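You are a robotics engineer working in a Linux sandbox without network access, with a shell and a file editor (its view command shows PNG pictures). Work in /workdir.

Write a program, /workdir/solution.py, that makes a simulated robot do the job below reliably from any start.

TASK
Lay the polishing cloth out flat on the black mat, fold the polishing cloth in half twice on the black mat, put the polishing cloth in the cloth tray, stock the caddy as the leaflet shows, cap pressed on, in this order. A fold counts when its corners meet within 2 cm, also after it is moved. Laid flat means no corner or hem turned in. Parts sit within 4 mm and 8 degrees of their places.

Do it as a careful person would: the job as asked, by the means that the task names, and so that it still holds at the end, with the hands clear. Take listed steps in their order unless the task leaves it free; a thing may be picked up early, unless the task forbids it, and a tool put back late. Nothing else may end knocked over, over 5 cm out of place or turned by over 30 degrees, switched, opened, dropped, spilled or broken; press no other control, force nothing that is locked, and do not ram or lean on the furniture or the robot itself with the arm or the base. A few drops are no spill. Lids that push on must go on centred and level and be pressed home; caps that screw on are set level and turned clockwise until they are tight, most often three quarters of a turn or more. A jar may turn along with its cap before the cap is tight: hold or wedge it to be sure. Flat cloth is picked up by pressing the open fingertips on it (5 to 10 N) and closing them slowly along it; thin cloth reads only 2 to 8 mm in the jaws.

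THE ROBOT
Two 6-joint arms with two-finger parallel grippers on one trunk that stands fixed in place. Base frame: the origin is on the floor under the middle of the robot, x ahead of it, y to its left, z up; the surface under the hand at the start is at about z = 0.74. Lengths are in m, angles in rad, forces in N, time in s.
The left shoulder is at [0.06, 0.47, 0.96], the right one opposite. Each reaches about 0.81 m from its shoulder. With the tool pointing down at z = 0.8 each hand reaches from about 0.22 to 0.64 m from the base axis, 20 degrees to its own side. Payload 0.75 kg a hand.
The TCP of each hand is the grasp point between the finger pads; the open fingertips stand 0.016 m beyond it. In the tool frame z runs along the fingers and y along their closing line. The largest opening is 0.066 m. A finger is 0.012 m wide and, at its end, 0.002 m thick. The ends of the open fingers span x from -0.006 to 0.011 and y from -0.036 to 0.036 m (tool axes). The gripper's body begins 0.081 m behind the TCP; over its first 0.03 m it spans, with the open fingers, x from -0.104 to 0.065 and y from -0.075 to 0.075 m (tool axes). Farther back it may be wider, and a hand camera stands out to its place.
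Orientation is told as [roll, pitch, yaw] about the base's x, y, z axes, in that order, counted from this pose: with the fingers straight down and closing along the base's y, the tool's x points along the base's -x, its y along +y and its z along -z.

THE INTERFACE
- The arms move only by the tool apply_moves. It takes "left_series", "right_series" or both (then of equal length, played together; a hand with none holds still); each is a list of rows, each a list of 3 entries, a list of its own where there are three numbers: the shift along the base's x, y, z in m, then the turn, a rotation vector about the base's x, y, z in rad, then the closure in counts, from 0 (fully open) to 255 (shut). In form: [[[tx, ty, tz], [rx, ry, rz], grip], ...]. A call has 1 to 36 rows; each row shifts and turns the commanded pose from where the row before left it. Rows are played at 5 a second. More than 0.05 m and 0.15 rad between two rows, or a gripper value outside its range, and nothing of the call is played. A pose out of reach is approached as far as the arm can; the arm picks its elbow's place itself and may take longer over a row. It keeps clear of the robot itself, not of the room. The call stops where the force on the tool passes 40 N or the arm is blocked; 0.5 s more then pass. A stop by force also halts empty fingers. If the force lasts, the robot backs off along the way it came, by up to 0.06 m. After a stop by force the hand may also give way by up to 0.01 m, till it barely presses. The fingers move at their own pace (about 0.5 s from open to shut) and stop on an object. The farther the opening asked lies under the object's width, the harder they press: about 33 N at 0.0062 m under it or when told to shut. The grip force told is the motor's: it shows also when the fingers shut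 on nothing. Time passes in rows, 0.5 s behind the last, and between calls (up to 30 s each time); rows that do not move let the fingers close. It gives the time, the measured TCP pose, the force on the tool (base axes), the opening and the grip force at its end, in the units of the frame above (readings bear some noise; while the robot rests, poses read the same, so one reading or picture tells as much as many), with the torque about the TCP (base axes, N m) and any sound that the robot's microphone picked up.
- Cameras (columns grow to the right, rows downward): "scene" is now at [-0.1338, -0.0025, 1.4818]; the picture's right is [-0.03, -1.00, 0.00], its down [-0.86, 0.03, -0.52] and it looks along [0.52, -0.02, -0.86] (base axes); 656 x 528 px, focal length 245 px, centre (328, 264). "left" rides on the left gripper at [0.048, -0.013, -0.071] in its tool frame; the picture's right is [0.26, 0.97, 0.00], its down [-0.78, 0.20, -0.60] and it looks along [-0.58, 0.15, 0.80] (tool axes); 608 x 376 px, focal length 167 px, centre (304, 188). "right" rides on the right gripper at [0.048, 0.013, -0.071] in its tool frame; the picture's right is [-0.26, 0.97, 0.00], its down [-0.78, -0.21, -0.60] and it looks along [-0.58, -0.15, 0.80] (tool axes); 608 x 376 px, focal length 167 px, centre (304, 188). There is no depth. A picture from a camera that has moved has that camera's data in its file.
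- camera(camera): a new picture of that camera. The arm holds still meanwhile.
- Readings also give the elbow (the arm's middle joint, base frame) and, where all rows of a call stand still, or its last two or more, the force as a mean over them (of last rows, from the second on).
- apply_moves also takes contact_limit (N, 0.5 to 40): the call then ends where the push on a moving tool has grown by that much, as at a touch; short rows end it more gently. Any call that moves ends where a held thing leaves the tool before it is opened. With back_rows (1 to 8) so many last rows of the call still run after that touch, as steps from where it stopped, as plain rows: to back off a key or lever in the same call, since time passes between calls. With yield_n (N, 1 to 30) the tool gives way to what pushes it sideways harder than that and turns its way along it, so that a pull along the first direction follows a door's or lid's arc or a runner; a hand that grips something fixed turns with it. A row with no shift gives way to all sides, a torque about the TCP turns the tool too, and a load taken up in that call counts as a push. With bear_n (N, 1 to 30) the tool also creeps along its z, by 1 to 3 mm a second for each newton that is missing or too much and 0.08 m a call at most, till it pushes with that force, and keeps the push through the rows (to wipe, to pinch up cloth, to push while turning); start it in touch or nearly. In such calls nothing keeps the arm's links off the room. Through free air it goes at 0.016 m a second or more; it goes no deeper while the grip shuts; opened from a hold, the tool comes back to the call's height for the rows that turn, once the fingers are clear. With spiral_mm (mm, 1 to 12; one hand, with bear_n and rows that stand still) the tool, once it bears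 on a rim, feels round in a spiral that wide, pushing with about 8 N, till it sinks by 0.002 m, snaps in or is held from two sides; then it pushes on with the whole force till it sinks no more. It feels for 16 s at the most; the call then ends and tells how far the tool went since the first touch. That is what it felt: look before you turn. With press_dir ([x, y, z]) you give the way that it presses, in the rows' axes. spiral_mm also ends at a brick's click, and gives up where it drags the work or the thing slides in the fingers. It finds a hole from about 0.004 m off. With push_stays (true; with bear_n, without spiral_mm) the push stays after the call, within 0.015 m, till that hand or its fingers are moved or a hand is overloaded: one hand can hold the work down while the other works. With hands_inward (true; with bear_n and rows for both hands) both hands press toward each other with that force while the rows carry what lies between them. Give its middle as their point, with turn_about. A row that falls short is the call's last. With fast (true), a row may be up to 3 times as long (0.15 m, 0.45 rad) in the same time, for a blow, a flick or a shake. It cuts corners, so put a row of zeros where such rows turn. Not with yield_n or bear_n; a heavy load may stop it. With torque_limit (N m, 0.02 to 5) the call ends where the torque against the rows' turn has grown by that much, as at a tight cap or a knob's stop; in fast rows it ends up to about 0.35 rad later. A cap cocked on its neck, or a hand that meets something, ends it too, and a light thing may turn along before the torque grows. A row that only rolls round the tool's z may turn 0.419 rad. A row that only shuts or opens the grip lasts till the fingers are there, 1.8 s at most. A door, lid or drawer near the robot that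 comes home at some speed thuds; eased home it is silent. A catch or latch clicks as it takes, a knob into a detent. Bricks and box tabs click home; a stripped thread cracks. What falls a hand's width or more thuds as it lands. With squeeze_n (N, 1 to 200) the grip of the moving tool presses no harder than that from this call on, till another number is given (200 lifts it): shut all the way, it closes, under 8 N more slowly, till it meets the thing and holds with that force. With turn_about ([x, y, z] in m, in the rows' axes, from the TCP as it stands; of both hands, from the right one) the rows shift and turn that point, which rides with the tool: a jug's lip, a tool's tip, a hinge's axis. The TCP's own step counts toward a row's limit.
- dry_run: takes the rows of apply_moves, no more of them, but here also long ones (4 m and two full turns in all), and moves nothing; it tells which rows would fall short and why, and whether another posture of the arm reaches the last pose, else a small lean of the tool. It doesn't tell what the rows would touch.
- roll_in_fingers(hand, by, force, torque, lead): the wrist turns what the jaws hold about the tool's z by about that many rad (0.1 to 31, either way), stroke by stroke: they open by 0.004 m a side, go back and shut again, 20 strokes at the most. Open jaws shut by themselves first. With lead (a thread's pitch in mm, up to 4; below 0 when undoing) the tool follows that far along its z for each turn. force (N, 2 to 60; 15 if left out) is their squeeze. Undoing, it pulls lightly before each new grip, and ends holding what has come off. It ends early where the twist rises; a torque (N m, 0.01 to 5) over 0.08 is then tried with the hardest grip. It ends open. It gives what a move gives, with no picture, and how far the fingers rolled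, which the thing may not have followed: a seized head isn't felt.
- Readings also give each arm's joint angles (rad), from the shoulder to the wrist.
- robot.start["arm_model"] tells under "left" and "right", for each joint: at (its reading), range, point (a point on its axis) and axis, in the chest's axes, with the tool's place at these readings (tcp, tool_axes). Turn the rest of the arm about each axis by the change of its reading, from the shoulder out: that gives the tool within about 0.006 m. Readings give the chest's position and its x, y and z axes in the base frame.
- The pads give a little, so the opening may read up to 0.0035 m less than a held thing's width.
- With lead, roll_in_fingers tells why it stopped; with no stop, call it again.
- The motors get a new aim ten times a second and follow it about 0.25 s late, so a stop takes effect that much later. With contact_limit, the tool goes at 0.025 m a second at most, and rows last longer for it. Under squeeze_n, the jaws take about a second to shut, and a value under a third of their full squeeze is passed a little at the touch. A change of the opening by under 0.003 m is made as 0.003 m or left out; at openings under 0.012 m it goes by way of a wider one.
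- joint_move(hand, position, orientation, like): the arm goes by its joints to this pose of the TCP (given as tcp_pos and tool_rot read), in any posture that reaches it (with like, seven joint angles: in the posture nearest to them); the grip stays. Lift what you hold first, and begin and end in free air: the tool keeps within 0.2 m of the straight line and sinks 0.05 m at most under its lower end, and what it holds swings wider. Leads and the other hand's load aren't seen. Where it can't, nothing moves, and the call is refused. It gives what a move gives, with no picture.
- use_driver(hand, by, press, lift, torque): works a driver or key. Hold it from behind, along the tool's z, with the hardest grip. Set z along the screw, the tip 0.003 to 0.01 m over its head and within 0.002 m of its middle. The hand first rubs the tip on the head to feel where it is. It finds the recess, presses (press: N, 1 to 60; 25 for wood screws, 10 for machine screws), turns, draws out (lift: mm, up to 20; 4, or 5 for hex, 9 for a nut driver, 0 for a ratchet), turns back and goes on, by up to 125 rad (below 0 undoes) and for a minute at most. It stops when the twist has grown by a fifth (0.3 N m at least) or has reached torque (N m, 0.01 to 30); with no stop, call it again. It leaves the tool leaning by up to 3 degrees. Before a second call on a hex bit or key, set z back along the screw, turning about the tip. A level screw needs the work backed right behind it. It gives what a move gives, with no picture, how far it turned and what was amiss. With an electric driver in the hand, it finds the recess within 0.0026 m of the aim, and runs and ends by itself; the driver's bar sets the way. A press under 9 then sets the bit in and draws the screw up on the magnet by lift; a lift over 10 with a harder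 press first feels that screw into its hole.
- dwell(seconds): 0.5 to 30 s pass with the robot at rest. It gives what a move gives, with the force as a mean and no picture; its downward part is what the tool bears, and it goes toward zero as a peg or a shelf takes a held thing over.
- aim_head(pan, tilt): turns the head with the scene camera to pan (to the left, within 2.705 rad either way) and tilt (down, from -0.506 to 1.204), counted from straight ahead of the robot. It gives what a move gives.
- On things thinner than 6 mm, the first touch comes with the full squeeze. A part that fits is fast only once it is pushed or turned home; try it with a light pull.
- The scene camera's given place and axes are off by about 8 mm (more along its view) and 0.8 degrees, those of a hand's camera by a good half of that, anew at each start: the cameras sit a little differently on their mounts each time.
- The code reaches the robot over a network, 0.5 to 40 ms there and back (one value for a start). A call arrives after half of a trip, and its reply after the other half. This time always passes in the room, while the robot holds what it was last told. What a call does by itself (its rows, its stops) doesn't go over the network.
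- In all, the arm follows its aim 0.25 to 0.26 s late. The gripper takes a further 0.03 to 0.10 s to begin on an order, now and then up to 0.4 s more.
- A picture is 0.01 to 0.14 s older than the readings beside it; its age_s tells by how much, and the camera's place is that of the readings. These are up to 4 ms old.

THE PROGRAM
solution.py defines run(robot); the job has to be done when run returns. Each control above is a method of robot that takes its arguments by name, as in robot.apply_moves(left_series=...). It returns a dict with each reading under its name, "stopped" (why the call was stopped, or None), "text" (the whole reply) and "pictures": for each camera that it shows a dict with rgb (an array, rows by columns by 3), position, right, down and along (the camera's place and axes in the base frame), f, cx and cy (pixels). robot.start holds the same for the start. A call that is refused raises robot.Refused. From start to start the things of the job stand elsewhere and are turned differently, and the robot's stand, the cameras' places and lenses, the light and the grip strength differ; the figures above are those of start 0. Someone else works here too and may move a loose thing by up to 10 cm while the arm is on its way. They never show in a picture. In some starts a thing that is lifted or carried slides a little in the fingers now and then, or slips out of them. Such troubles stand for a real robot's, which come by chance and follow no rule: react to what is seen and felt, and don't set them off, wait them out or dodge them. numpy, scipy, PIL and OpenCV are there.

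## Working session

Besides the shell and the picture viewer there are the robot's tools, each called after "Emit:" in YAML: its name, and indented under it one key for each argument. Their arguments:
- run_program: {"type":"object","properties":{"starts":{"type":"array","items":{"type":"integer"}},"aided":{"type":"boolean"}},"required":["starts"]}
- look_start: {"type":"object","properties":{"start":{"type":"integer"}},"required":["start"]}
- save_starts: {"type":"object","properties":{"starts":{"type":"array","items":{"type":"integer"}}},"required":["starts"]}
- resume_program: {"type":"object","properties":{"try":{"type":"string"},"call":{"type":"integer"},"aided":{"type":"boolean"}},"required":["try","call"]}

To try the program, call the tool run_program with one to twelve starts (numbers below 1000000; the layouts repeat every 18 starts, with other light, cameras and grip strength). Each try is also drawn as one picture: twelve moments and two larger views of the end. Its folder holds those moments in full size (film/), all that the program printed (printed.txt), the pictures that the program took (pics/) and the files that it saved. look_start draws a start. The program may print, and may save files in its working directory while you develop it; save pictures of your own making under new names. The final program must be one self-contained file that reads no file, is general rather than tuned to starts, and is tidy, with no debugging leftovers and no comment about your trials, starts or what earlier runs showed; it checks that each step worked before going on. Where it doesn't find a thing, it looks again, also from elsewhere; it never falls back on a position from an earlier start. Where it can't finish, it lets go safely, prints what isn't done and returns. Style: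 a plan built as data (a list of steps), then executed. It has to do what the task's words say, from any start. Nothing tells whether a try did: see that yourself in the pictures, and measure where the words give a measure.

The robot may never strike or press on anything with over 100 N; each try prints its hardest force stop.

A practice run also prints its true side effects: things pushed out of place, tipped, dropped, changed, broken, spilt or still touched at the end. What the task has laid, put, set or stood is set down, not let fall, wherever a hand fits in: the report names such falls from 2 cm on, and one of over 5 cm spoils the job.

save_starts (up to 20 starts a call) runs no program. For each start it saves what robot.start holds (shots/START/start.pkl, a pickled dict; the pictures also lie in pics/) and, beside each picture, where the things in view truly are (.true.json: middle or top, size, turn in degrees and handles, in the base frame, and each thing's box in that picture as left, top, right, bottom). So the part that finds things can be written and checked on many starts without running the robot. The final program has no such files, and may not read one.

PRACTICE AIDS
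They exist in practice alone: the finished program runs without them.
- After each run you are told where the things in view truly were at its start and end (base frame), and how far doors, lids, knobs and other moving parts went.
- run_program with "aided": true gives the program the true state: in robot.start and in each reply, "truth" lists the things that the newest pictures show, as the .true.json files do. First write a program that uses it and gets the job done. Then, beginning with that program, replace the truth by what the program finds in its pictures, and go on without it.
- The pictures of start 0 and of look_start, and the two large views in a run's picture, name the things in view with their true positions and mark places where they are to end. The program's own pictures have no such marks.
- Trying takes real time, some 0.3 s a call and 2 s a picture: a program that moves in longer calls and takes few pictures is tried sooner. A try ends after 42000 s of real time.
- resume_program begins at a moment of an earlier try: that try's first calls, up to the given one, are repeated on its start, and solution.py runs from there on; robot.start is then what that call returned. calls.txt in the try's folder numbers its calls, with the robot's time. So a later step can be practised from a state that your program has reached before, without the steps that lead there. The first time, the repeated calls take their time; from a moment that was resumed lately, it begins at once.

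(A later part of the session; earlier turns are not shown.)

```bash
cd /workdir; ls; ls dev dev/src; wc -l dev/src/*.py dev/*.py
```

```text
dev
pics
runs
shots
solution.py
start0
v
dev:
build.py
c1.py
c2.py
c3.py
c4.py
c5.py
c6.py
c7.py
c8.py
c9.py
c9b.py
cl.py
dbg.py
lib.py
poses.pkl
sheet.py
src
t1.py
x1.py
x2.py
x3.py
x4.py
x5.py
x6.py
xh.py

dev/src:
00_base.py
10_arm.py
20_calib.py
25_survey.py
30_see.py
40_cloth.py
   75 dev/src/00_base.py
  256 dev/src/10_arm.py
  191 dev/src/20_calib.py
   69 dev/src/25_survey.py
   74 dev/src/30_see.py
   49 dev/src/40_cloth.py
    6 dev/build.py
    8 dev/c1.py
   17 dev/c2.py
   14 dev/c3.py
   19 dev/c4.py
   47 dev/c5.py
   30 dev/c6.py
   15 dev/c7.py
   19 dev/c8.py
   21 dev/c9.py
   21 dev/c9b.py
   63 dev/cl.py
   46 dev/dbg.py
  714 dev/lib.py
   18 dev/sheet.py
   28 dev/t1.py
   36 dev/x1.py
   35 dev/x2.py
   46 dev/x3.py
   82 dev/x4.py
   25 dev/x5.py
   44 dev/x6.py
    5 dev/xh.py
 2073 total
```

```bash
cd /workdir; cat dev/src/00_base.py dev/src/10_arm.py
```

```text
"""Fold the polishing cloth, put it in its tray and stock the cleaning caddy."""
import itertools
from dataclasses import dataclass

import cv2
import numpy as np
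from scipy import ndimage
from scipy.optimize import least_squares
from scipy.spatial.transform import Rotation

TABLE = 0.74
MAT_TOP = TABLE + 0.002
MAT_SIDE = 0.42
UP = np.array([0.0, 0.0, 1.0])
HANDS = ("left", "right")


class Failed(Exception):
    """A step that did not work."""


# ---------------------------------------------------------------- geometry

def rot_z(a):
    c, s = np.cos(a), np.sin(a)
    return np.array([[c, -s, 0.0], [s, c, 0.0], [0.0, 0.0, 1.0]])


def rot_y(a):
    c, s = np.cos(a), np.sin(a)
    return np.array([[c, 0.0, s], [0.0, 1.0, 0.0], [-s, 0.0, c]])


def turn(vector):
    return cv2.Rodrigues(np.asarray(vector, float))[0]


def turn_vector(matrix):
    return Rotation.from_matrix(matrix).as_rotvec()


def unit(v):
    v = np.asarray(v, float)
    return v / max(np.linalg.norm(v), 1e-12)


def wrap(a):
    return (a + np.pi) % (2 * np.pi) - np.pi


def bearing(v):
    return np.arctan2(v[1], v[0])


def heading(a):
    return np.array([np.cos(a), np.sin(a), 0.0])


def at_height(p, z):
    return np.array([p[0], p[1], z])


def apart(a, b):
    """Level distance of two places."""
    return float(np.hypot(a[0] - b[0], a[1] - b[1]))


FINGERS_DOWN = np.diag([-1.0, 1.0, -1.0])


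def tool_axes(yaw, lean=0.0):
    """Fingers closing level, across the way `yaw`, and leaning that way by `lean`."""
    return rot_z(yaw) @ rot_y(-lean) @ FINGERS_DOWN


# ---------------------------------------------------------------- arms

UPPER_ARM = np.array([0.05955, 0.0, 0.3])
FOREARM = 0.3
HAND_LENGTH = 0.1997
JOINT_LOW = np.array([-3.0, -1.75, 0.36, -3.0, -1.75, -2.98])
JOINT_HIGH = np.array([3.0, 1.19, 3.04, 3.0, 2.12, 2.98])
JOINT_PLAY = np.array([2.0, 8.5, 6.0, 1.0, 2.0, 3.5]) * 1e-3
ARM_ERROR_SPREAD = np.r_[[0.008] * 3, [0.006] * 2, 0.015, 0.008, 0.008, [0.04] * 3,
                         [0.006] * 3, [0.006] * 3]
NO_ERROR = np.zeros(len(ARM_ERROR_SPREAD))
OPENING = 0.066
FINGERTIP = np.array([0.0035, 0.0, 0.016])


def read_axes(angles):
    return Rotation.from_euler("xyz", angles).as_matrix() @ FINGERS_DOWN


def picture_axes(picture):
    u, _, v = np.linalg.svd(np.stack([picture["right"], picture["down"], picture["along"]], 1))
    return u @ v


class Arm:
    """Kinematics of one arm. `error` holds the shoulder's shift and tilt, the joints'
    offsets and the shift and turn of the camera's mount."""

    def __init__(self, name, start):
        self.name = name
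        self.side = 1 if name == "left" else -1
        self.shoulder = np.add(start["chest position"], start["arm_model"][name]["point"][1])
        self.error = NO_ERROR
        self.lead = np.zeros(6)
        self.grip = 0
        self.read(start)
        picture = start["pictures"][name]
        place, axes = self.forward(self.joints, NO_ERROR)
        self.mount = axes.T @ (picture["position"] - place), axes.T @ picture_axes(picture)

    def read(self, reply):
        q, s = reply[self.name + "_joint angles"], -self.side
        self.joints = self.refine(np.array([s * q[0], q[1], q[3], s * q[4], q[5], s * q[6]]),
                                  reply[self.name + "_tcp_pos"],
                                  read_axes(reply[self.name + "_tool_rot"]))
        self.width = reply[self.name + "_width"]
        self.force = np.array(reply[self.name + "_contact_force"])

    def refine(self, joints, place, axes):
        """Coarse joint readings, sharpened by the pose read with them."""
        def miss(q):
            p, r = self.forward(q, NO_ERROR)
            return np.r_[p - place, 0.2 * turn_vector(r @ axes.T)]
        now = miss(joints)
        slope = np.stack([(miss(joints + d) - now) / 1e-5 for d in 1e-5 * np.eye(6)], 1)
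        return joints - np.linalg.solve(slope.T @ slope + 1e-3 * np.eye(6), slope.T @ now)

    def chain(self, joints, error=None):
        """Elbow, wrist and the tool's axes."""
        e = self.error if error is None else error
        q = joints + e[5:11]
        waist = turn([e[3], e[4], 0.0]) @ rot_z(q[0])
        elbow = self.shoulder + e[:3] + waist @ rot_y(q[1]) @ UPPER_ARM
        forearm = waist @ rot_y(q[1] + q[2])
        axes = forearm @ rot_z(q[3]) @ rot_y(q[4]) @ rot_z(q[5])
        return elbow, elbow + FOREARM * forearm[:, 2], axes

    def forward(self, joints, error=None):
        _, wrist, axes = self.chain(joints, error)
        return wrist + HAND_LENGTH * axes[:, 2], axes

    def camera_pose(self, joints, error=None):
        e = self.error if error is None else error
        place, axes = self.forward(joints, e)
        return place + axes @ (self.mount[0] + e[11:14]), axes @ turn(e[14:17]) @ self.mount[1]

    def inverse(self, place, axes, near=None):
        """Joint readings for a true pose, the wrist unrolled or else nearest to `near`."""
        e = self.error
        base = turn([e[3], e[4], 0.0])
        wrist = base.T @ (place - HAND_LENGTH * axes[:, 2] - self.shoulder - e[:3])
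        upper, span = np.linalg.norm(UPPER_ARM), np.linalg.norm(wrist)
        cosine = (span ** 2 - upper ** 2 - FOREARM ** 2) / (2 * upper * FOREARM)
        if abs(cosine) >= 1:
            return None
        bend, crook = np.arccos(cosine), np.arctan2(UPPER_ARM[0], UPPER_ARM[2])
        waist = bearing(wrist)
        lift = (np.arctan2(np.hypot(wrist[0], wrist[1]), wrist[2]) - crook
                - np.arctan2(FOREARM * np.sin(bend), upper + FOREARM * cosine))
        m = (base @ rot_z(waist) @ rot_y(lift + bend + crook)).T @ axes
        roll, pitch = np.arctan2(m[1, 2], m[0, 2]), np.arccos(np.clip(m[2, 2], -1, 1))
        options = []
        for r, p in ((roll, pitch), (wrap(roll + np.pi), -pitch)):
            rest = (rot_z(r) @ rot_y(p)).T @ m
            options.append(np.array([waist, lift, bend + crook, r, p, bearing(rest[:, 0])]) - e[5:11])
        best = min(options, key=lambda q: abs(q[3] - (0.0 if near is None else near[3])))
        return best if (best > JOINT_LOW).all() and (best < JOINT_HIGH).all() else None

    @property
    def pose(self):
        return self.forward(self.joints)

    @property
    def place(self):
        return self.pose[0]

    @property
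    def tip(self):
        place, axes = self.pose
        return place + axes @ FINGERTIP

    def outward(self, place):
        return bearing(np.asarray(place)[:2] - self.shoulder[:2])

    def strain(self, pose):
        """Grows as a pose nears full stretch, a straight wrist or a joint's end."""
        q = self.inverse(*pose)
        if q is None or q[2] < 0.42:
            return np.inf
        return (4 * max(0.0, 0.75 - q[2]) + 4 * max(0.0, 0.4 - q[4]) + 0.2 * abs(q[3])
                + max(0.0, abs(q[5]) - 2.2))

    def within_reach(self, point, axes, offset=FINGERTIP):
        """The pose with the tool's point `offset` at `point`, leaning outward if it has to."""
        hinge = np.cross(heading(self.outward(point)), UP)
        for elbow, lean in itertools.product((0.55, 0.4), np.arange(0.0, 1.0, 0.03)):
            leaning = turn(lean * hinge) @ axes
            joints = self.inverse(point - leaning @ offset, leaning)
            if joints is not None and joints[2] > elbow:
                return point - leaning @ offset, leaning
        raise Failed(f"a place is out of the {self.name} arm's reach")


def closure(width):
    return int(round(np.clip(255 * (1 - width / OPENING), 0, 255)))


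def blend(a, b, share):
    return a[0] + share * (b[0] - a[0]), turn(share * turn_vector(b[1] @ a[1].T)) @ a[1]


def steps_between(a, b, pace):
    """Rows needed from one pose to the next at `pace` metres a row."""
    spin = np.linalg.norm(turn_vector(b[1] @ a[1].T))
    return max(np.linalg.norm(b[0] - a[0]) / pace, spin / min(0.11, 6 * pace))


class Rig:
    """The robot, moved in true poses."""

    def __init__(self, robot):
        self.robot = robot
        self.arms = {name: Arm(name, robot.start) for name in HANDS}
        self.left, self.right = self.arms["left"], self.arms["right"]
        self.scene_error = np.zeros(6)

    def call(self, control, **arguments):
        try:
            reply = getattr(self.robot, control)(**arguments)
        except self.robot.Refused as refusal:
            raise Failed(f"the robot refused a move ({refusal})") from None
        for arm in self.arms.values():
            arm.read(reply)
        return reply

    def rows(self, arm, path):
        """Rows along a joint path, led by the joints' friction."""
        rows, before = [], arm.joints
        aim = arm.forward(before + arm.lead, NO_ERROR)
        for joints in path:
            arm.lead = np.clip(arm.lead + 8 * (joints - before), -JOINT_PLAY, JOINT_PLAY)
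            place, axes = arm.forward(joints + arm.lead, NO_ERROR)
            shift, spin = place - aim[0], turn_vector(axes @ aim[1].T)
            share = min(1.0, 0.0495 / (np.linalg.norm(shift) + 1e-9),
                        0.148 / (np.linalg.norm(spin) + 1e-9))
            rows.append([(share * shift).tolist(), (share * spin).tolist(), arm.grip])
            aim, before = (aim[0] + share * shift, turn(share * spin) @ aim[1]), joints
        return rows

    def play(self, paths, **options):
        """Runs joint paths of equal length; tells why they were stopped, if they were."""
        series = {arm.name + "_series": self.rows(arm, path) for arm, path in paths.items()}
        for first in range(0, len(next(iter(series.values()))), 36):
            part = {name: rows[first:first + 36] for name, rows in series.items()}
            stopped = self.call("apply_moves", **part, **options)["stopped"]
            if stopped:
                return stopped
        return None

    def follow(self, routes, pace=0.025, **options):
        """Straight lines through each arm's poses, the arms keeping in step."""
        poses = {arm: [arm.pose] + list(route) for arm, route in routes.items()}
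        paths = {arm: [arm.joints] for arm in routes}
        for leg in range(len(next(iter(routes.values())))):
            count = max(steps_between(p[leg], p[leg + 1], pace) for p in poses.values())
            count = max(1, int(np.ceil(count - 0.05)))
            for (arm, p), k in itertools.product(poses.items(), range(1, count + 1)):
                joints = arm.inverse(*blend(p[leg], p[leg + 1], k / count), near=paths[arm][-1])
                if joints is None and k == count:
                    raise Failed(f"a place is out of the {arm.name} arm's reach")
                paths[arm].append(paths[arm][-1] if joints is None else joints)
        return self.play({arm: path[1:] for arm, path in paths.items()}, **options)

    def settle(self, goals, within=0.001, tries=4):
        """Corrects what the soft joints have left undone."""
        for _ in range(tries):
            off = {arm: [goal] for arm, goal in goals.items()
                   if steps_between(arm.pose, goal, within) > 1}
            if not off or self.follow(off):
                break

    def swing(self, goals, pace=0.04):
        """Goes by the joints, through free air."""
        ends = {arm: arm.inverse(*goal) for arm, goal in goals.items()}
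        if any(end is None for end in ends.values()):
            raise Failed("a place is out of reach")
        plain = {arm: end for arm, end in ends.items() if min(arm.joints[4], end[4]) > 0.12}
        count = 1
        for arm, end in plain.items():
            poses = [arm.forward(q) for q in np.linspace(arm.joints, end, 9)]
            longest = max(steps_between(a, b, pace) for a, b in zip(poses, poses[1:]))
            count = max(count, int(np.ceil(8 * longest)))
        if plain and self.play({arm: np.linspace(arm.joints, end, count + 1)[1:] for arm, end in plain.items()}):
            raise Failed("a hand was stopped on its way")
        for arm, end in ends.items():
            if arm not in plain or np.abs(arm.joints - end).max() > 0.3:
                self.take_posture(arm, end)

    def take_posture(self, arm, joints):
        place, axes = arm.forward(joints, NO_ERROR)
        q, s, before = joints.tolist(), -arm.side, arm.joints
        self.call("joint_move", hand=arm.name, position=place.tolist(),
                  orientation=Rotation.from_matrix(axes @ FINGERS_DOWN).as_euler("xyz").tolist(),
                  like=[s * q[0], q[1], 0.0, q[2], s * q[3], q[4], s * q[5]])
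        arm.lead = JOINT_PLAY * np.sign(joints - before)
        if np.linalg.norm(arm.place - arm.forward(joints)[0]) > 0.04:
            raise Failed(f"the {arm.name} arm did not arrive")

    def stand(self, closures, **options):
        """Rows that only work the fingers."""
        series = {}
        for arm, values in closures.items():
            series[arm.name + "_series"] = [[[0, 0, 0], [0, 0, 0], int(v)] for v in values]
            arm.grip = int(values[-1])
        return self.call("apply_moves", **series, **options)

    def open_to(self, arms, width):
        self.stand({arm: [closure(width)] * 2 for arm in arms})

    def look(self, arm=None):
        """A picture from a hand's camera, or else from the head's."""
        name = arm.name if arm else "scene"
        picture = self.robot.camera(camera=name)["pictures"][name]
        return View(self, arm, picture)
```

```bash
cd /workdir; cat dev/src/20_calib.py dev/src/25_survey.py dev/src/30_see.py dev/src/40_cloth.py
```

```text
# ---------------------------------------------------------------- cameras

class View:
    """A picture with the true place of its camera."""

    def __init__(self, rig, arm, picture):
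        self.rig, self.arm = rig, arm
        self.rgb = np.asarray(picture["rgb"])
        self.f, self.centre = picture["f"], np.array([picture["cx"], picture["cy"]]) - 0.5
        self.given = np.asarray(picture["position"], float), picture_axes(picture)
        if arm:
            axes = self.given[1] @ arm.mount[1].T
            self.joints = arm.refine(arm.joints, self.given[0] - axes @ arm.mount[0], axes)
            self.width = arm.width
        self.place, self.axes = self.pose()

    def pose(self, error=None):
        if self.arm:
            return self.arm.camera_pose(self.joints, error)
        e = self.rig.scene_error if error is None else error
        return self.given[0] + e[:3], turn(e[3:]) @ self.given[1]

    def pixels(self, points):
        c = (np.asarray(points) - self.place) @ self.axes
        return self.centre + self.f * c[..., :2] / np.maximum(c[..., 2:], 1e-3)

    def rays(self, pixels):
        c = (np.asarray(pixels, float) - self.centre) / self.f
        return np.concatenate([c, np.ones_like(c[..., :1])], -1) @ self.axes.T

    def on_level(self, pixels, z):
        d = self.rays(pixels)
        return self.place + d * (z - self.place[2]) / np.minimum(d[..., 2:], -1e-3)

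    def shows(self, pixels, margin=2):
        size = np.array(self.rgb.shape[1::-1])
        return ((pixels >= margin) & (pixels < size - 1 - margin)).all(-1)


def sample(image, pixels):
    return ndimage.map_coordinates(image, [pixels[..., 1], pixels[..., 0]], order=1, mode="nearest")


def edge_points(channel, strength, blur=1.0):
    """Places of steepest rise, finer than a pixel, with the way of the rise."""
    smooth = cv2.GaussianBlur(channel.astype(np.float32), (0, 0), blur)
    slope = np.dstack([cv2.Sobel(smooth, cv2.CV_32F, 1, 0), cv2.Sobel(smooth, cv2.CV_32F, 0, 1)]) / 8
    size = np.linalg.norm(slope, axis=2)
    v, u = np.nonzero(size[4:-4, 4:-4] > strength)
    v, u = v + 4, u + 4
    points, normals, peak = np.c_[u, v].astype(float), slope[v, u] / size[v, u, None], size[v, u]
    before, after = sample(size, points - normals), sample(size, points + normals)
    points += normals * (0.5 * (before - after) / np.minimum(before - 2 * peak + after, -1e-6))[:, None]
    keep = (peak > before) & (peak >= after)
    return points[keep], normals[keep]


def colours_at(rgb, pixels):
    smooth = cv2.GaussianBlur(rgb.astype(np.float32), (0, 0), 0.8)
    return np.stack([sample(smooth[..., k], pixels) for k in range(3)], -1)


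def is_green(c):
    return (c[..., 1] > 1.22 * c[..., 0]) & (c[..., 1] > 1.15 * c[..., 2])


def table_outline(view, hidden=None):
    """Where the green top ends: pixels, the way into the green, and whether it meets the mat."""
    rgb = view.rgb.astype(np.float32)
    points, normals = edge_points(rgb[..., 1] - rgb[..., 0], 3.0)
    inner, outer = colours_at(rgb, points + 3 * normals), colours_at(rgb, points - 3 * normals)
    keep = is_green(inner) & (outer[:, 1] < 1.15 * outer[:, 0])
    if hidden is not None:
        keep &= sample(hidden.astype(np.float32), points) < 0.5
    dark = (outer.max(1) < 0.95 * inner[:, 1]) & (outer[:, 2] > 0.72 * outer[:, 0])
    return points[keep], normals[keep], dark[keep]


class Room:
    """The mat and the table's edges: x, y, yaw of the mat; near, far, right, left, yaw of the top."""

    def __init__(self, numbers):
        self.numbers = np.array(numbers, float)
        x, y, self.mat_yaw, self.near, self.far, self.right, self.left, yaw = self.numbers
        self.mat = np.array([x, y, MAT_TOP])
        square = np.array([[-1, -1, 0], [1, -1, 0], [1, 1, 0], [-1, 1, 0]]) * MAT_SIDE / 2
        self.mat_corners = self.mat + square @ rot_z(self.mat_yaw).T
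        self.top_corners = np.array([[self.near, self.right, TABLE], [self.near, self.left, TABLE],
                                     [self.far, self.left, TABLE], [self.far, self.right, TABLE]]) @ rot_z(yaw).T

    def edges(self):
        rings = self.mat_corners, self.top_corners
        return np.concatenate(rings), np.concatenate([np.roll(r, -1, 0) for r in rings])

    def mat_margin(self, points):
        """How far inside the mat's edge the points lie."""
        local = (np.asarray(points)[..., :2] - self.mat[:2]) @ rot_z(self.mat_yaw)[:2, :2]
        return MAT_SIDE / 2 - np.abs(local).max(-1)


def edge_planes(room, pose):
    """The room's edges as the camera sees them: both ends, and the plane through them."""
    a, b = ((ends - pose[0]) @ pose[1] for ends in room.edges())
    planes = np.cross(a, b)
    return a, b, planes / np.hypot(planes[:, 0], planes[:, 1])[:, None]


def match_edges(view, outline, room, pose, gate):
    """Pairs outline points with the room's edges: their rays, the edges' numbers, their weights."""
    points, normals, dark = outline
    rays = np.c_[points - view.centre, np.full(len(points), view.f)]
    a, b, planes = edge_planes(room, pose)
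    fits = ((rays @ np.cross(planes, a).T > 0) & (rays @ np.cross(b, planes).T > 0)
            & (normals @ planes[:, :2].T > 0.95))
    fits[:, :4] &= dark[:, None]
    miss = np.where(fits, np.abs(rays @ planes.T), np.inf)
    keep = miss.min(1) < gate
    edge, miss = miss.argmin(1)[keep], miss.min(1)[keep]
    crowd = np.maximum(np.bincount(edge, minlength=8)[edge] / 40, 1)
    return rays[keep], edge, 1 / np.sqrt(crowd * (1 + (3 * miss / gate) ** 2))


def rough_room(view):
    """First idea of the mat and the table from the head's picture."""
    points, normals, dark = table_outline(view)
    places = view.on_level(points, TABLE)
    ways = view.on_level(points + normals, TABLE) - places
    ways /= np.linalg.norm(ways, axis=1, keepdims=True)

    def line(axis, sign, chosen):
        values = places[chosen & (sign * ways[:, axis] > 0.8) & (np.abs(places).max(1) < 1.5), axis]
        if len(values) < 20:
            raise Failed("the table's edges are not in view")
        return values[np.argmax([(np.abs(values - v) < 0.012).sum() for v in values])]

    every = np.ones(len(points), bool)
    near, right, left = line(0, 1, places[:, 0] < 0.4), line(1, 1, ~dark), line(1, -1, places[:, 1] > 0.3)
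    far = line(0, -1, every & (places[:, 0] > 0.8))
    rim = dark & (places[:, 0] > near + 0.012) & (places[:, 1] > right + 0.03) & (places[:, 1] < left - 0.03)
    best = None
    for yaw in np.radians(np.arange(-44, 46, 2)):
        local, local_ways = places[rim] @ rot_z(yaw), ways[rim] @ rot_z(yaw)
        middle, votes = np.zeros(3), 0
        for axis in (0, 1):
            along = np.abs(local_ways[:, axis]) > 0.9
            guesses = local[along, axis] - np.sign(local_ways[along, axis]) * MAT_SIDE / 2
            if len(guesses):
                support = (np.abs(guesses[:, None] - guesses) < 0.005).sum(1)
                middle[axis], votes = guesses[support.argmax()], votes + support.max()
        if best is None or votes > best[0]:
            best = votes, rot_z(yaw) @ middle, yaw
    if best[0] < 80:
        raise Failed("the mat is not in view")
    return Room([best[1][0], best[1][1], best[2], near, far, right, left, 0.0])


def adjust(rig, room, views, outlines, gates):
    """Fits the cameras' and arms' errors and the room to the edges in all the pictures."""
    spans = {None: slice(8, 14), rig.left: slice(14, 31), rig.right: slice(31, 48)}
    state = np.r_[room.numbers, rig.scene_error, rig.left.error, rig.right.error]
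    prior = np.r_[room.numbers, np.zeros(40)]
    spread = np.r_[[0.05] * 8, [0.008] * 3, [0.014] * 3, ARM_ERROR_SPREAD, ARM_ERROR_SPREAD]
    for gate in gates:
        normal, pull = np.diag(spread ** -2.0), (prior - state) / spread ** 2
        found = {}
        for view, outline in zip(views, outlines):
            span = spans[view.arm]
            rays, edge, weight = match_edges(view, outline, Room(state[:8]), view.pose(state[span]), gate)
            weight = weight * min(1.0, 4 / gate)

            def miss(s):
                return weight * np.einsum("ij,ij->i", rays, edge_planes(Room(s[:8]), view.pose(s[span]))[2][edge])

            now, free = miss(state), np.r_[0:8, span]
            slope = np.stack([(miss(state + d) - now) / 1e-6 for d in 1e-6 * np.eye(48)[free]], 1)
            normal[np.ix_(free, free)] += slope.T @ slope
            pull[free] -= slope.T @ now
            found.setdefault(view.arm, []).append(len(edge) / max(len(outline[0]), 1))
        state = state + np.linalg.solve(normal, pull)
    rig.scene_error, rig.left.error, rig.right.error = (state[span] for span in spans.values())
    for view in views:
        view.place, view.axes = view.pose()
    return Room(state[:8]), {arm: float(np.mean(shares)) for arm, shares in found.items()}


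def finger_shadow(views):
    """Pixels that are dark in all of a hand's pictures."""
    brightest = np.max([cv2.blur(view.rgb[..., 1], (3, 3)) for view in views], 0)
    return cv2.dilate((brightest < 0.45 * np.percentile(brightest, 75)).astype(np.uint8), np.ones((7, 7))) > 0


# ---------------------------------------------------------------- the job's state

# For the left hand, mirrored for the right: x, y, z, yaw from outward, lean, spin.
SURVEY_POSES = (
    (0.36, 0.16, 0.98, -0.1, -0.25, 0.0),
    (0.33, 0.15, 0.93, -0.2, 0.35, 1.0),
    (0.44, 0.13, 0.93, 0.5, 0.10, 2.1),
    (0.53, 0.17, 0.95, -0.7, 0.30, 0.6),
    (0.55, 0.30, 0.94, 0.1, 0.00, -0.9),
    (0.47, 0.20, 0.92, -0.1, 0.45, -2.1),
    (0.38, 0.33, 0.95, -0.8, 0.20, -0.3),
    (0.30, 0.22, 0.96, 0.6, 0.15, -0.7),
)


class Job:
    """The rig and what is known of the room and the things."""

    def __init__(self, robot):
        self.rig = Rig(robot)
        self.room = None

    def rest_pose(self, arm):
        return np.array([0.2, arm.side * 0.44, 1.03]), tool_axes(-arm.side * 0.2)

    def park(self, *arms):
        """Lifts the hands and takes them out of the head's view of the table."""
        arms = arms or self.rig.arms.values()
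        away = [arm for arm in arms if np.linalg.norm(arm.place - self.rest_pose(arm)[0]) > 0.04]
        low = {arm: [arm.within_reach(at_height(arm.tip, 0.9), arm.pose[1])]
               for arm in away if arm.tip[2] < 0.88}
        if low:
            self.rig.follow(low, 0.035)
        if away:
            self.rig.swing({arm: self.rest_pose(arm) for arm in away})

    def overview(self):
        self.park()
        return self.rig.look()


def survey(job):
    """Calibrates cameras and arms on the edges of the mat and the table."""
    rig = job.rig
    rig.call("aim_head", pan=0.0, tilt=0.95)
    scene = job.overview()
    room = rough_room(scene)
    room, _ = adjust(rig, room, [scene], [table_outline(scene)], (10, 6, 4))
    taken = {arm: [] for arm in rig.arms.values()}
    for x, y, z, yaw, lean, spin in SURVEY_POSES:
        goals = {}
        for arm in taken:
            place = np.array([x, arm.side * y, z])
            axes = tool_axes(arm.outward(place) + arm.side * yaw, lean) @ rot_z(arm.side * spin)
            goals[arm] = place, axes
        rig.swing(goals)
        rig.call("dwell", seconds=0.5)
        for arm, views in taken.items():
            views.append(rig.look(arm))
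    views, outlines = [scene], [table_outline(scene)]
    for own in taken.values():
        hidden = finger_shadow(own)
        views += own
        outlines += [table_outline(view, hidden) for view in own]
    job.room, shares = adjust(rig, room, views, outlines, (30, 25, 20, 14, 10, 6, 4, 3, 2, 2, 1.5))
    if min(shares.values()) < 0.25:
        raise Failed("the pictures of the mat and the table do not agree")


# ---------------------------------------------------------------- seeing the things

class Plan:
    """A picture redrawn as seen from above, on one level."""

    def __init__(self, view, z, low, high, step=0.001):
        self.low, self.step, self.z = np.asarray(low, float)[:2], step, z
        xs, ys = (np.arange(low[k], high[k], step) for k in (0, 1))
        self.places = np.dstack(np.meshgrid(xs, ys, [z], indexing="ij"))
        pixels = view.pixels(self.places).astype(np.float32)
        self.seen = view.shows(pixels) & ((self.places - view.place) @ view.axes[:, 2] > 0.01)
        self.rgb = cv2.remap(view.rgb, pixels, None, cv2.INTER_CUBIC).astype(np.float32)
        self.rgb[~self.seen] = 0

    def outline(self, mask):
        contours, _ = cv2.findContours(mask.astype(np.uint8), cv2.RETR_EXTERNAL, cv2.CHAIN_APPROX_NONE)
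        contour = max(contours, key=cv2.contourArea)[:, 0, ::-1]
        return np.c_[self.low + self.step * contour, np.full(len(contour), self.z)]

    def at(self, image, points):
        cells = (np.asarray(points)[..., :2] - self.low) / self.step
        return ndimage.map_coordinates(image.astype(np.float32), np.moveaxis(cells, -1, 0), order=1)


def table_plan(view, room, z, step=0.001):
    return Plan(view, z, (room.near - 0.01, room.right), (room.far - 0.12, room.left + 0.08), step)


def blobs(mask, least):
    """The mask's connected parts of at least `least` pixels, largest first."""
    count, labels, stats, _ = cv2.connectedComponentsWithStats(mask.astype(np.uint8))
    order = sorted(range(1, count), key=lambda k: -stats[k, 4])
    return [labels == k for k in order if stats[k, 4] >= least]


def is_yellow(c):
    r, g, b = c[..., 0], c[..., 1], c[..., 2]
    return (g > 0.64 * r) & (g < 1.08 * r) & (b < 0.47 * g) & (r > 40)


def box_around(points):
    """The least rectangle round level points: middle, yaw of its first side, and sides."""
    (x, y), sides, angle = cv2.minAreaRect((points[:, :2] * 1000).astype(np.float32))
    return np.array([x / 1000, y / 1000, points[0, 2]]), np.radians(angle), np.array(sides) / 1000


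class Cloth:
    """The cloth's outline from above. Its corners run near left, near right, far right, far left."""

    def __init__(self, view, room, z=MAT_TOP + 0.001):
        self.plan = plan = table_plan(view, room, z)
        parts = blobs(is_yellow(plan.rgb), 4000)
        if not parts:
            raise Failed("the cloth is not in view")
        tint = np.minimum(plan.rgb[..., 0], plan.rgb[..., 1]) - plan.rgb[..., 2]
        rim = cv2.dilate(parts[0].astype(np.uint8), np.ones((5, 5))) > 0
        core = cv2.erode(parts[0].astype(np.uint8), np.ones((7, 7))) > 0
        self.mask = ndimage.binary_fill_holes(blobs(core | rim & (tint > 0.48 * np.median(tint[parts[0]])), 1)[0])
        self.outline = plan.outline(self.mask)
        self.area = self.mask.sum() * plan.step ** 2
        self.middle = plan.places[self.mask].mean(0)
        self.centre, yaw, sides = box_around(self.outline)
        quarter = int(np.round(yaw / (np.pi / 2)))
        self.yaw, self.sides = yaw - quarter * np.pi / 2, np.roll(sides, quarter)
        self.ahead, self.leftward = heading(self.yaw), heading(self.yaw + np.pi / 2)
        diagonals = [a * self.ahead + b * self.leftward for a, b in ((-1, 1), (-1, -1), (1, -1), (1, 1))]
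        self.corners = np.array([self.outline[np.argmax(self.outline @ d)] + 0.001 * d for d in diagonals])

    def rim(self, start, way):
        """Where a line from a point in the cloth leaves it."""
        line = start + np.arange(0.0, 0.45, 0.001)[:, None] * way
        return line[np.nonzero(self.plan.at(self.mask, line) > 0.5)[0].max(initial=0)]


# ---------------------------------------------------------------- handling the cloth

CLOTH_SIDE = 0.30
CLOTH_IN_JAWS = 0.0009


def tip_pose(tip, axes):
    return tip - axes @ FINGERTIP, axes


def pinch_axes(arm, point, across, then=None):
    """Tool axes that close level along `across`, as upright as the reach allows, and their cost."""
    options = []
    for side, lean in itertools.product((-1, 1), np.arange(-0.45, 0.8, 0.05)):
        axes = tool_axes(bearing(across) + side * np.pi / 2, lean)
        cost = arm.strain(tip_pose(point, axes)) + 2 * abs(lean) + 0.1 * abs(wrap(
            bearing(across) + side * np.pi / 2 - arm.outward(point)))
        options.append((cost, axes))
    cost, axes = min(options, key=lambda option: option[0])
    return axes, cost


def pinch(rig, holds, opening=0.05, stay=True):
    """Takes up cloth. A hold gives the inner finger's place, the way to the outer finger, and
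    the tool's axes. The inner finger stays while the outer one gathers the cloth."""
    starts = {arm: (point + opening / 2 * out, axes) for arm, (point, out, axes) in holds.items()}
    for arm in holds:
        arm.grip = closure(opening)
    rig.swing({arm: arm.within_reach(p + 0.08 * UP, axes) for arm, (p, axes) in starts.items()})
    low = {arm: tip_pose(p + 0.012 * UP, axes) for arm, (p, axes) in starts.items()}
    rig.follow({arm: [pose] for arm, pose in low.items()}, 0.018)
    rig.settle(low, 0.002, 2)
    series = {}
    for arm, (_, out, _) in holds.items():
        still, step = [0.0] * 3, (-out * opening / 12 * stay).tolist()
        series[arm.name + "_series"] = (
            [[still, still, arm.grip]] * 5
            + [[step, still, int(v)] for v in np.linspace(arm.grip, 255, 7)[1:]] + [[still, still, 255]] * 2)
        arm.grip = 255
    rig.call("apply_moves", **series, bear_n=5.5, press_dir=[0, 0, -1])
    return all(arm.width > CLOTH_IN_JAWS for arm in holds)


def carry(rig, routes, pace=0.018):
    """Takes the fingertips through their places, with the tools as upright as they reach."""
    return rig.follow({arm: [arm.within_reach(p, axes) for p, axes in route]
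                       for arm, route in routes.items()}, pace)
```

```bash
cd /workdir; cat dev/x6.py dev/dbg.py dev/xh.py dev/sheet.py dev/build.py; ls runs; ls runs/008_start77; cat runs/008_start77/calls.txt | cut -c1-150 | tail -70
```

```text
def drag(job, goal):
    rig = job.rig
    cl = Cloth(job.overview(), job.room); d = at_height(goal - cl.middle, 0)
    if np.linalg.norm(d) < 0.02: return
    u = unit(d); p = at_height(cl.rim(cl.middle, u) - 0.045 * u, MAT_TOP)
    arm = min(rig.arms.values(), key=lambda a: max(apart(p, a.shoulder), apart(p + d, a.shoulder)))
    axes, cost = pinch_axes(arm, p + 0.025 * u, u)
    ok = pinch(rig, {arm: (p, u, axes)})
    print('drag', arm.name, ok, arm.width, ((arm.tip - p) * 1e3).round(), cost)
    carry(rig, {arm: [(arm.tip + .012 * UP, axes), (p + d + .014 * UP, axes), (p + d + .008 * UP, axes)]}, 0.02)
    rig.open_to([arm], 0.05)
def arc(a, b, h, n=8):
    return [a + (b - a) * (1 - np.cos(t)) / 2 + UP * h * np.sin(t) for t in np.linspace(0, np.pi, n + 1)[1:]]
def gaps(job, tag):
    t = TRUTH['polishing cloth']; c = mine(job, t['own_corners'])
    print(tag, NCALL[0], t['lies_open'], t['top_z'], 'gaps', [(i, j, ((c[i] - c[j]) * 1e3).round().astype(int).tolist()) for i in range(4) for j in range(i) if np.linalg.norm(c[i] - c[j]) < 0.12])
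    return c
def fold(job, src, dst, out, D, stay, opening, h):
    rig = job.rig
    holds = {a: (src[a] - D * out, out, pinch_axes(a, src[a] + (opening / 2 - D) * out, out)[0]) for a in src}
    ok = pinch(rig, holds, opening, stay)
    print(' pinch', ok, [(a.width, ((a.tip - holds[a][0]) * 1e3).round()) for a in src])
    for a in src: rig.look(a)
    routes = {a: [(p, holds[a][2]) for p in arc(a.tip, dst[a] + (D - 0.01) * out + .014 * UP, h)] for a in src}
    carry(rig, routes, 0.015)
    rig.settle({a: a.within_reach(*r[-1]) for a, r in routes.items()}, 0.002, 2)
    rig.look(list(src)[-1]); gaps(job, ' held'); print('  ', [a.width for a in src])
    rig.open_to(list(src), 0.04)
    cl = Cloth(job.overview(), job.room); gaps(job, ' folded'); print('  ', cl.sides); save_state(job)
    return cl
def run(robot):
    V = variant(); print('variant', V)
    job = Job(Spy(robot)); rig = job.rig; L, R = rig.left, rig.right
    survey(job)
    drag(job, np.array([0.39, -0.01, MAT_TOP]))
    drag(job, np.array([0.42, -0.02, MAT_TOP]))
    cl = Cloth(job.overview(), job.room)
    c = gaps(job, 'flat'); save_state(job); print(((cl.corners - c)[:, :2] * 1e3).round().tolist(), cl.sides, cl.area, cl.yaw)
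    nl, nr, fr, fl = cl.corners; ex, ey = cl.ahead, cl.leftward
    D, stay, opening, one = [(0.04, False, 0.05, 0), (0.04, True, 0.05, 0), (0.028, True, 0.045, 0), (0.05, True, 0.046, 0), (0.04, True, 0.05, 1)][V]
    if one: cl = fold(job, {R: (fl + fr) / 2}, {R: (nl + nr) / 2}, ex, D, stay, opening, 0.085)
    else: cl = fold(job, {L: fl - .025 * ey, R: fr + .025 * ey}, {L: nl - .025 * ey, R: nr + .025 * ey}, ex, D, stay, opening, 0.085)
    ey = cl.leftward
    cl = fold(job, {R: cl.rim(cl.centre, ey)}, {R: cl.rim(cl.centre, -ey)}, ey, D, stay, opening, 0.085)
import pickle, time, os
np.set_printoptions(precision=4, suppress=True, linewidth=170)
TRUTH = {}
NCALL = [0]
def note_truth(r):
    for t in r.get('truth') or []:
        TRUTH[t['name'] + ('*' if 'top' in t else '')] = t
class Spy:
    def __init__(self, robot):
        self.robot, self.start, self.Refused = robot, robot.start, robot.Refused
        note_truth(robot.start)
    def __getattr__(self, name):
        def f(**kw):
            r = getattr(self.robot, name)(**kw)
            NCALL[0] += 1
            note_truth(r)
            if r.get('stopped'): print('   [call %d stopped: %s]' % (NCALL[0], str(r['stopped'])[:150]))
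            return r
        return f
def mine(job, p):
    m = TRUTH['black mat*']['top']
    return job.room.mat + (np.asarray(p) - m) @ rot_z(job.room.mat_yaw).T
def cloth_truth(job, tag=''):
    t = TRUTH['polishing cloth']
    c = mine(job, t['own_corners'])
    print(tag, 'call', NCALL[0], 'open', t['lies_open'], 'top', t['top_z'], 'corners', np.round(c, 3).tolist(), 'clock %.0f' % (time.time() - T0))
    return c
def save_state(job):
    r = job.rig
    d = {k: v for k, v in vars(job).items() if k not in ('rig', 'room')}
    pickle.dump((job.room.numbers, r.scene_error, {h: (a.error, a.mount, a.lead, a.grip) for h, a in r.arms.items()}, TRUTH, NCALL[0]), open('state%d.pkl' % NCALL[0], 'wb'))
def load_state(robot, path):
    room, se, arms, tr, NCALL[0] = pickle.load(open(path, 'rb'))
    TRUTH.update(tr)
    rb = Spy(robot)
    st = dict(pickle.load(open('/workdir/shots/0/start.pkl', 'rb')))
    real = rb.start
    rb.start = st
    job = Job(rb)
    job.room, job.rig.scene_error = Room(room), se
    for h, a in job.rig.arms.items():
        a.error, a.mount, a.lead, a.grip = arms[h]
        if 'left_width' in real: a.read(real)
    job.rig.call('dwell', seconds=0.5)
    return job
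T0 = time.time()
def variant():
    for i in range(100):
        try:
            os.close(os.open('/workdir/v/lock%d' % i, os.O_CREAT | os.O_EXCL)); return i
        except FileExistsError: pass
import sys,glob,cv2,numpy as np,os,json
# usage: sheet.py rundir first [last] [cols] : contact sheet of the program's pictures (scene cropped)
d=sys.argv[1];lo=int(sys.argv[2]);hi=int(sys.argv[3]) if len(sys.argv)>3 else 10**6;cols=int(sys.argv[4]) if len(sys.argv)>4 else 3
only=sys.argv[5] if len(sys.argv)>5 else ''
fs=[f for f in sorted(glob.glob(f'/workdir/runs/{d}/pics/*.png'),key=lambda f:int(os.path.basename(f).split('_')[0])) if lo<=int(os.path.basename(f).split('_')[0])<=hi and only in os.path.basename(f)]
ims=[]
W,H=(608,376) if cols<=3 else (456,282)
for f in fs:
    im=cv2.imread(f)
    if 'scene' in f:
        j=json.load(open(f[:-3]+'json'));s=j['f']/245
        c=np.array([0.47,-0.03,0.8])-j['position'];z=c@j['along'];u=int(328+j['f']*(c@j['right'])/z);v=int(264+j['f']*(c@j['down'])/z)
        w,h=int(165*s),int(102*s);im=im[max(v-h,0):v+h,max(u-w,0):u+w]
    else: im=np.ascontiguousarray(im[::-1,::-1])
    im=cv2.resize(im,(W,H),interpolation=cv2.INTER_CUBIC)
    cv2.putText(im,os.path.basename(f)[:-4],(4,16),0,0.55,(0,0,255),2);ims.append(im)
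while len(ims)%cols: ims.append(np.zeros((H,W,3),np.uint8))
cv2.imwrite('/workdir/v/a.png',np.vstack([np.hstack(ims[i:i+cols]) for i in range(0,len(ims),cols)]));print(len(fs))
import sys,glob
src=''.join(open(f).read() for f in sorted(glob.glob('/workdir/dev/src/*.py')))
open('/workdir/dev/lib.py','w').write(src)
if len(sys.argv)>1:
    extra=''.join('\n\n'+open('/workdir/dev/'+a).read() for a in sys.argv[1:] if a!='final')
    open('/workdir/solution.py','w').write(src.rstrip('\n')+'\n'+extra)
002_start0
003_start0
004_start0
004_start20
004_start35
005_start0
005_start6
006_start24
006_start42
006_start6
006_start60
007_start23
007_start41
007_start5
007_start59
007_start77
007_start95
008_start23
008_start41
008_start5
008_start59
008_start77
calls.txt
film
film.png
pics
printed.txt
solution.py
state56.pkl
state68.pkl
state81.pkl
12 13.6 s apply_moves
13 14.6 s dwell
14 14.6 s camera
15 14.6 s camera
16 16.3 s apply_moves
17 17.3 s dwell
18 17.4 s camera
19 17.4 s camera
20 22.7 s apply_moves
21 23.7 s dwell
22 23.7 s camera
23 23.7 s camera
24 26.2 s apply_moves
25 27.2 s dwell
26 27.2 s camera
27 27.2 s camera
28 32.2 s apply_moves
29 33.2 s dwell
30 33.2 s camera
31 33.3 s camera
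32 36.4 s apply_moves
33 37.4 s dwell
34 37.4 s camera
35 37.4 s camera
36 40.7 s apply_moves
37 40.7 s camera
38 43.8 s apply_moves
39 45.1 s apply_moves
40 45.9 s apply_moves
41 49.0 s apply_moves
42 53.2 s apply_moves
43 54.5 s apply_moves
44 56.0 s apply_moves
45 60.6 s apply_moves
46 60.6 s camera
47 64.5 s apply_moves
48 65.8 s apply_moves
49 66.7 s apply_moves
50 67.4 s apply_moves
51 70.5 s apply_moves
52 72.1 s apply_moves
53 73.4 s apply_moves
54 75.0 s apply_moves
55 78.3 s apply_moves
56 78.4 s camera
57 82.4 s apply_moves
58 83.8 s apply_moves
59 93.3 s apply_moves
60 93.3 s camera
61 93.3 s camera
62 99.4 s apply_moves
63 100.2 s apply_moves
64 100.2 s camera
65 101.3 s apply_moves
66 102.8 s apply_moves
67 106.1 s apply_moves
68 106.1 s camera
69 111.2 s apply_moves
70 112.5 s apply_moves
71 113.2 s apply_moves
72 117.5 s apply_moves
73 117.6 s camera
74 123.3 s apply_moves
75 124.0 s apply_moves
76 124.8 s apply_moves
77 124.8 s camera
78 125.9 s apply_moves
79 127.4 s apply_moves
80 130.8 s apply_moves
81 130.8 s camera
```

```bash
cd /workdir; python3 dev/sheet.py 008_start77 36; cat runs/008_start77/printed.txt | cut -c1-260 | head -40
```

```text
12
variant 0
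drag left True 0.0022 [ -3. -11.   0.] 0.07635350671112594
drag right False 0.0 [3. 1. 3.] 0.023602423456543176
flat 56 0.99 0.76 gaps []
[[-1.0, -2.0], [-25.0, -40.0], [3.0, 2.0], [2.0, -1.0]] [0.317  0.3055] 0.085227 0.024216718842146576
 pinch True [(0.0083, array([26., -3.,  3.])), (0.0022, array([25.,  3.,  2.]))]
 held 64 0.45 0.769 gaps [(2, 1, [6, -22, 14]), (3, 0, [34, -8, 11])]
   [0.0022, 0.0022]
 folded 68 0.45 0.769 gaps [(2, 1, [-18, -40, 21]), (3, 0, [23, 0, 17])]
   [0.1584 0.307 ]
 pinch True [(0.0048, array([ 1., 30.,  6.]))]
 held 77 0.22 0.782 gaps [(1, 0, [34, 23, -22]), (2, 0, [-2, -32, -21]), (2, 1, [-35, -55, 1]), (3, 0, [26, -27, 17]), (3, 1, [-8, -50, 39]), (3, 2, [28, 5, 38])]
   [0.0048]
 folded 81 0.24 0.78 gaps [(1, 0, [39, 86, -13]), (2, 0, [5, 30, -7]), (2, 1, [-34, -56, 6]), (3, 0, [24, -4, -13]), (3, 1, [-15, -90, 0]), (3, 2, [19, -34, -6])]
   [0.1544 0.1523]
```

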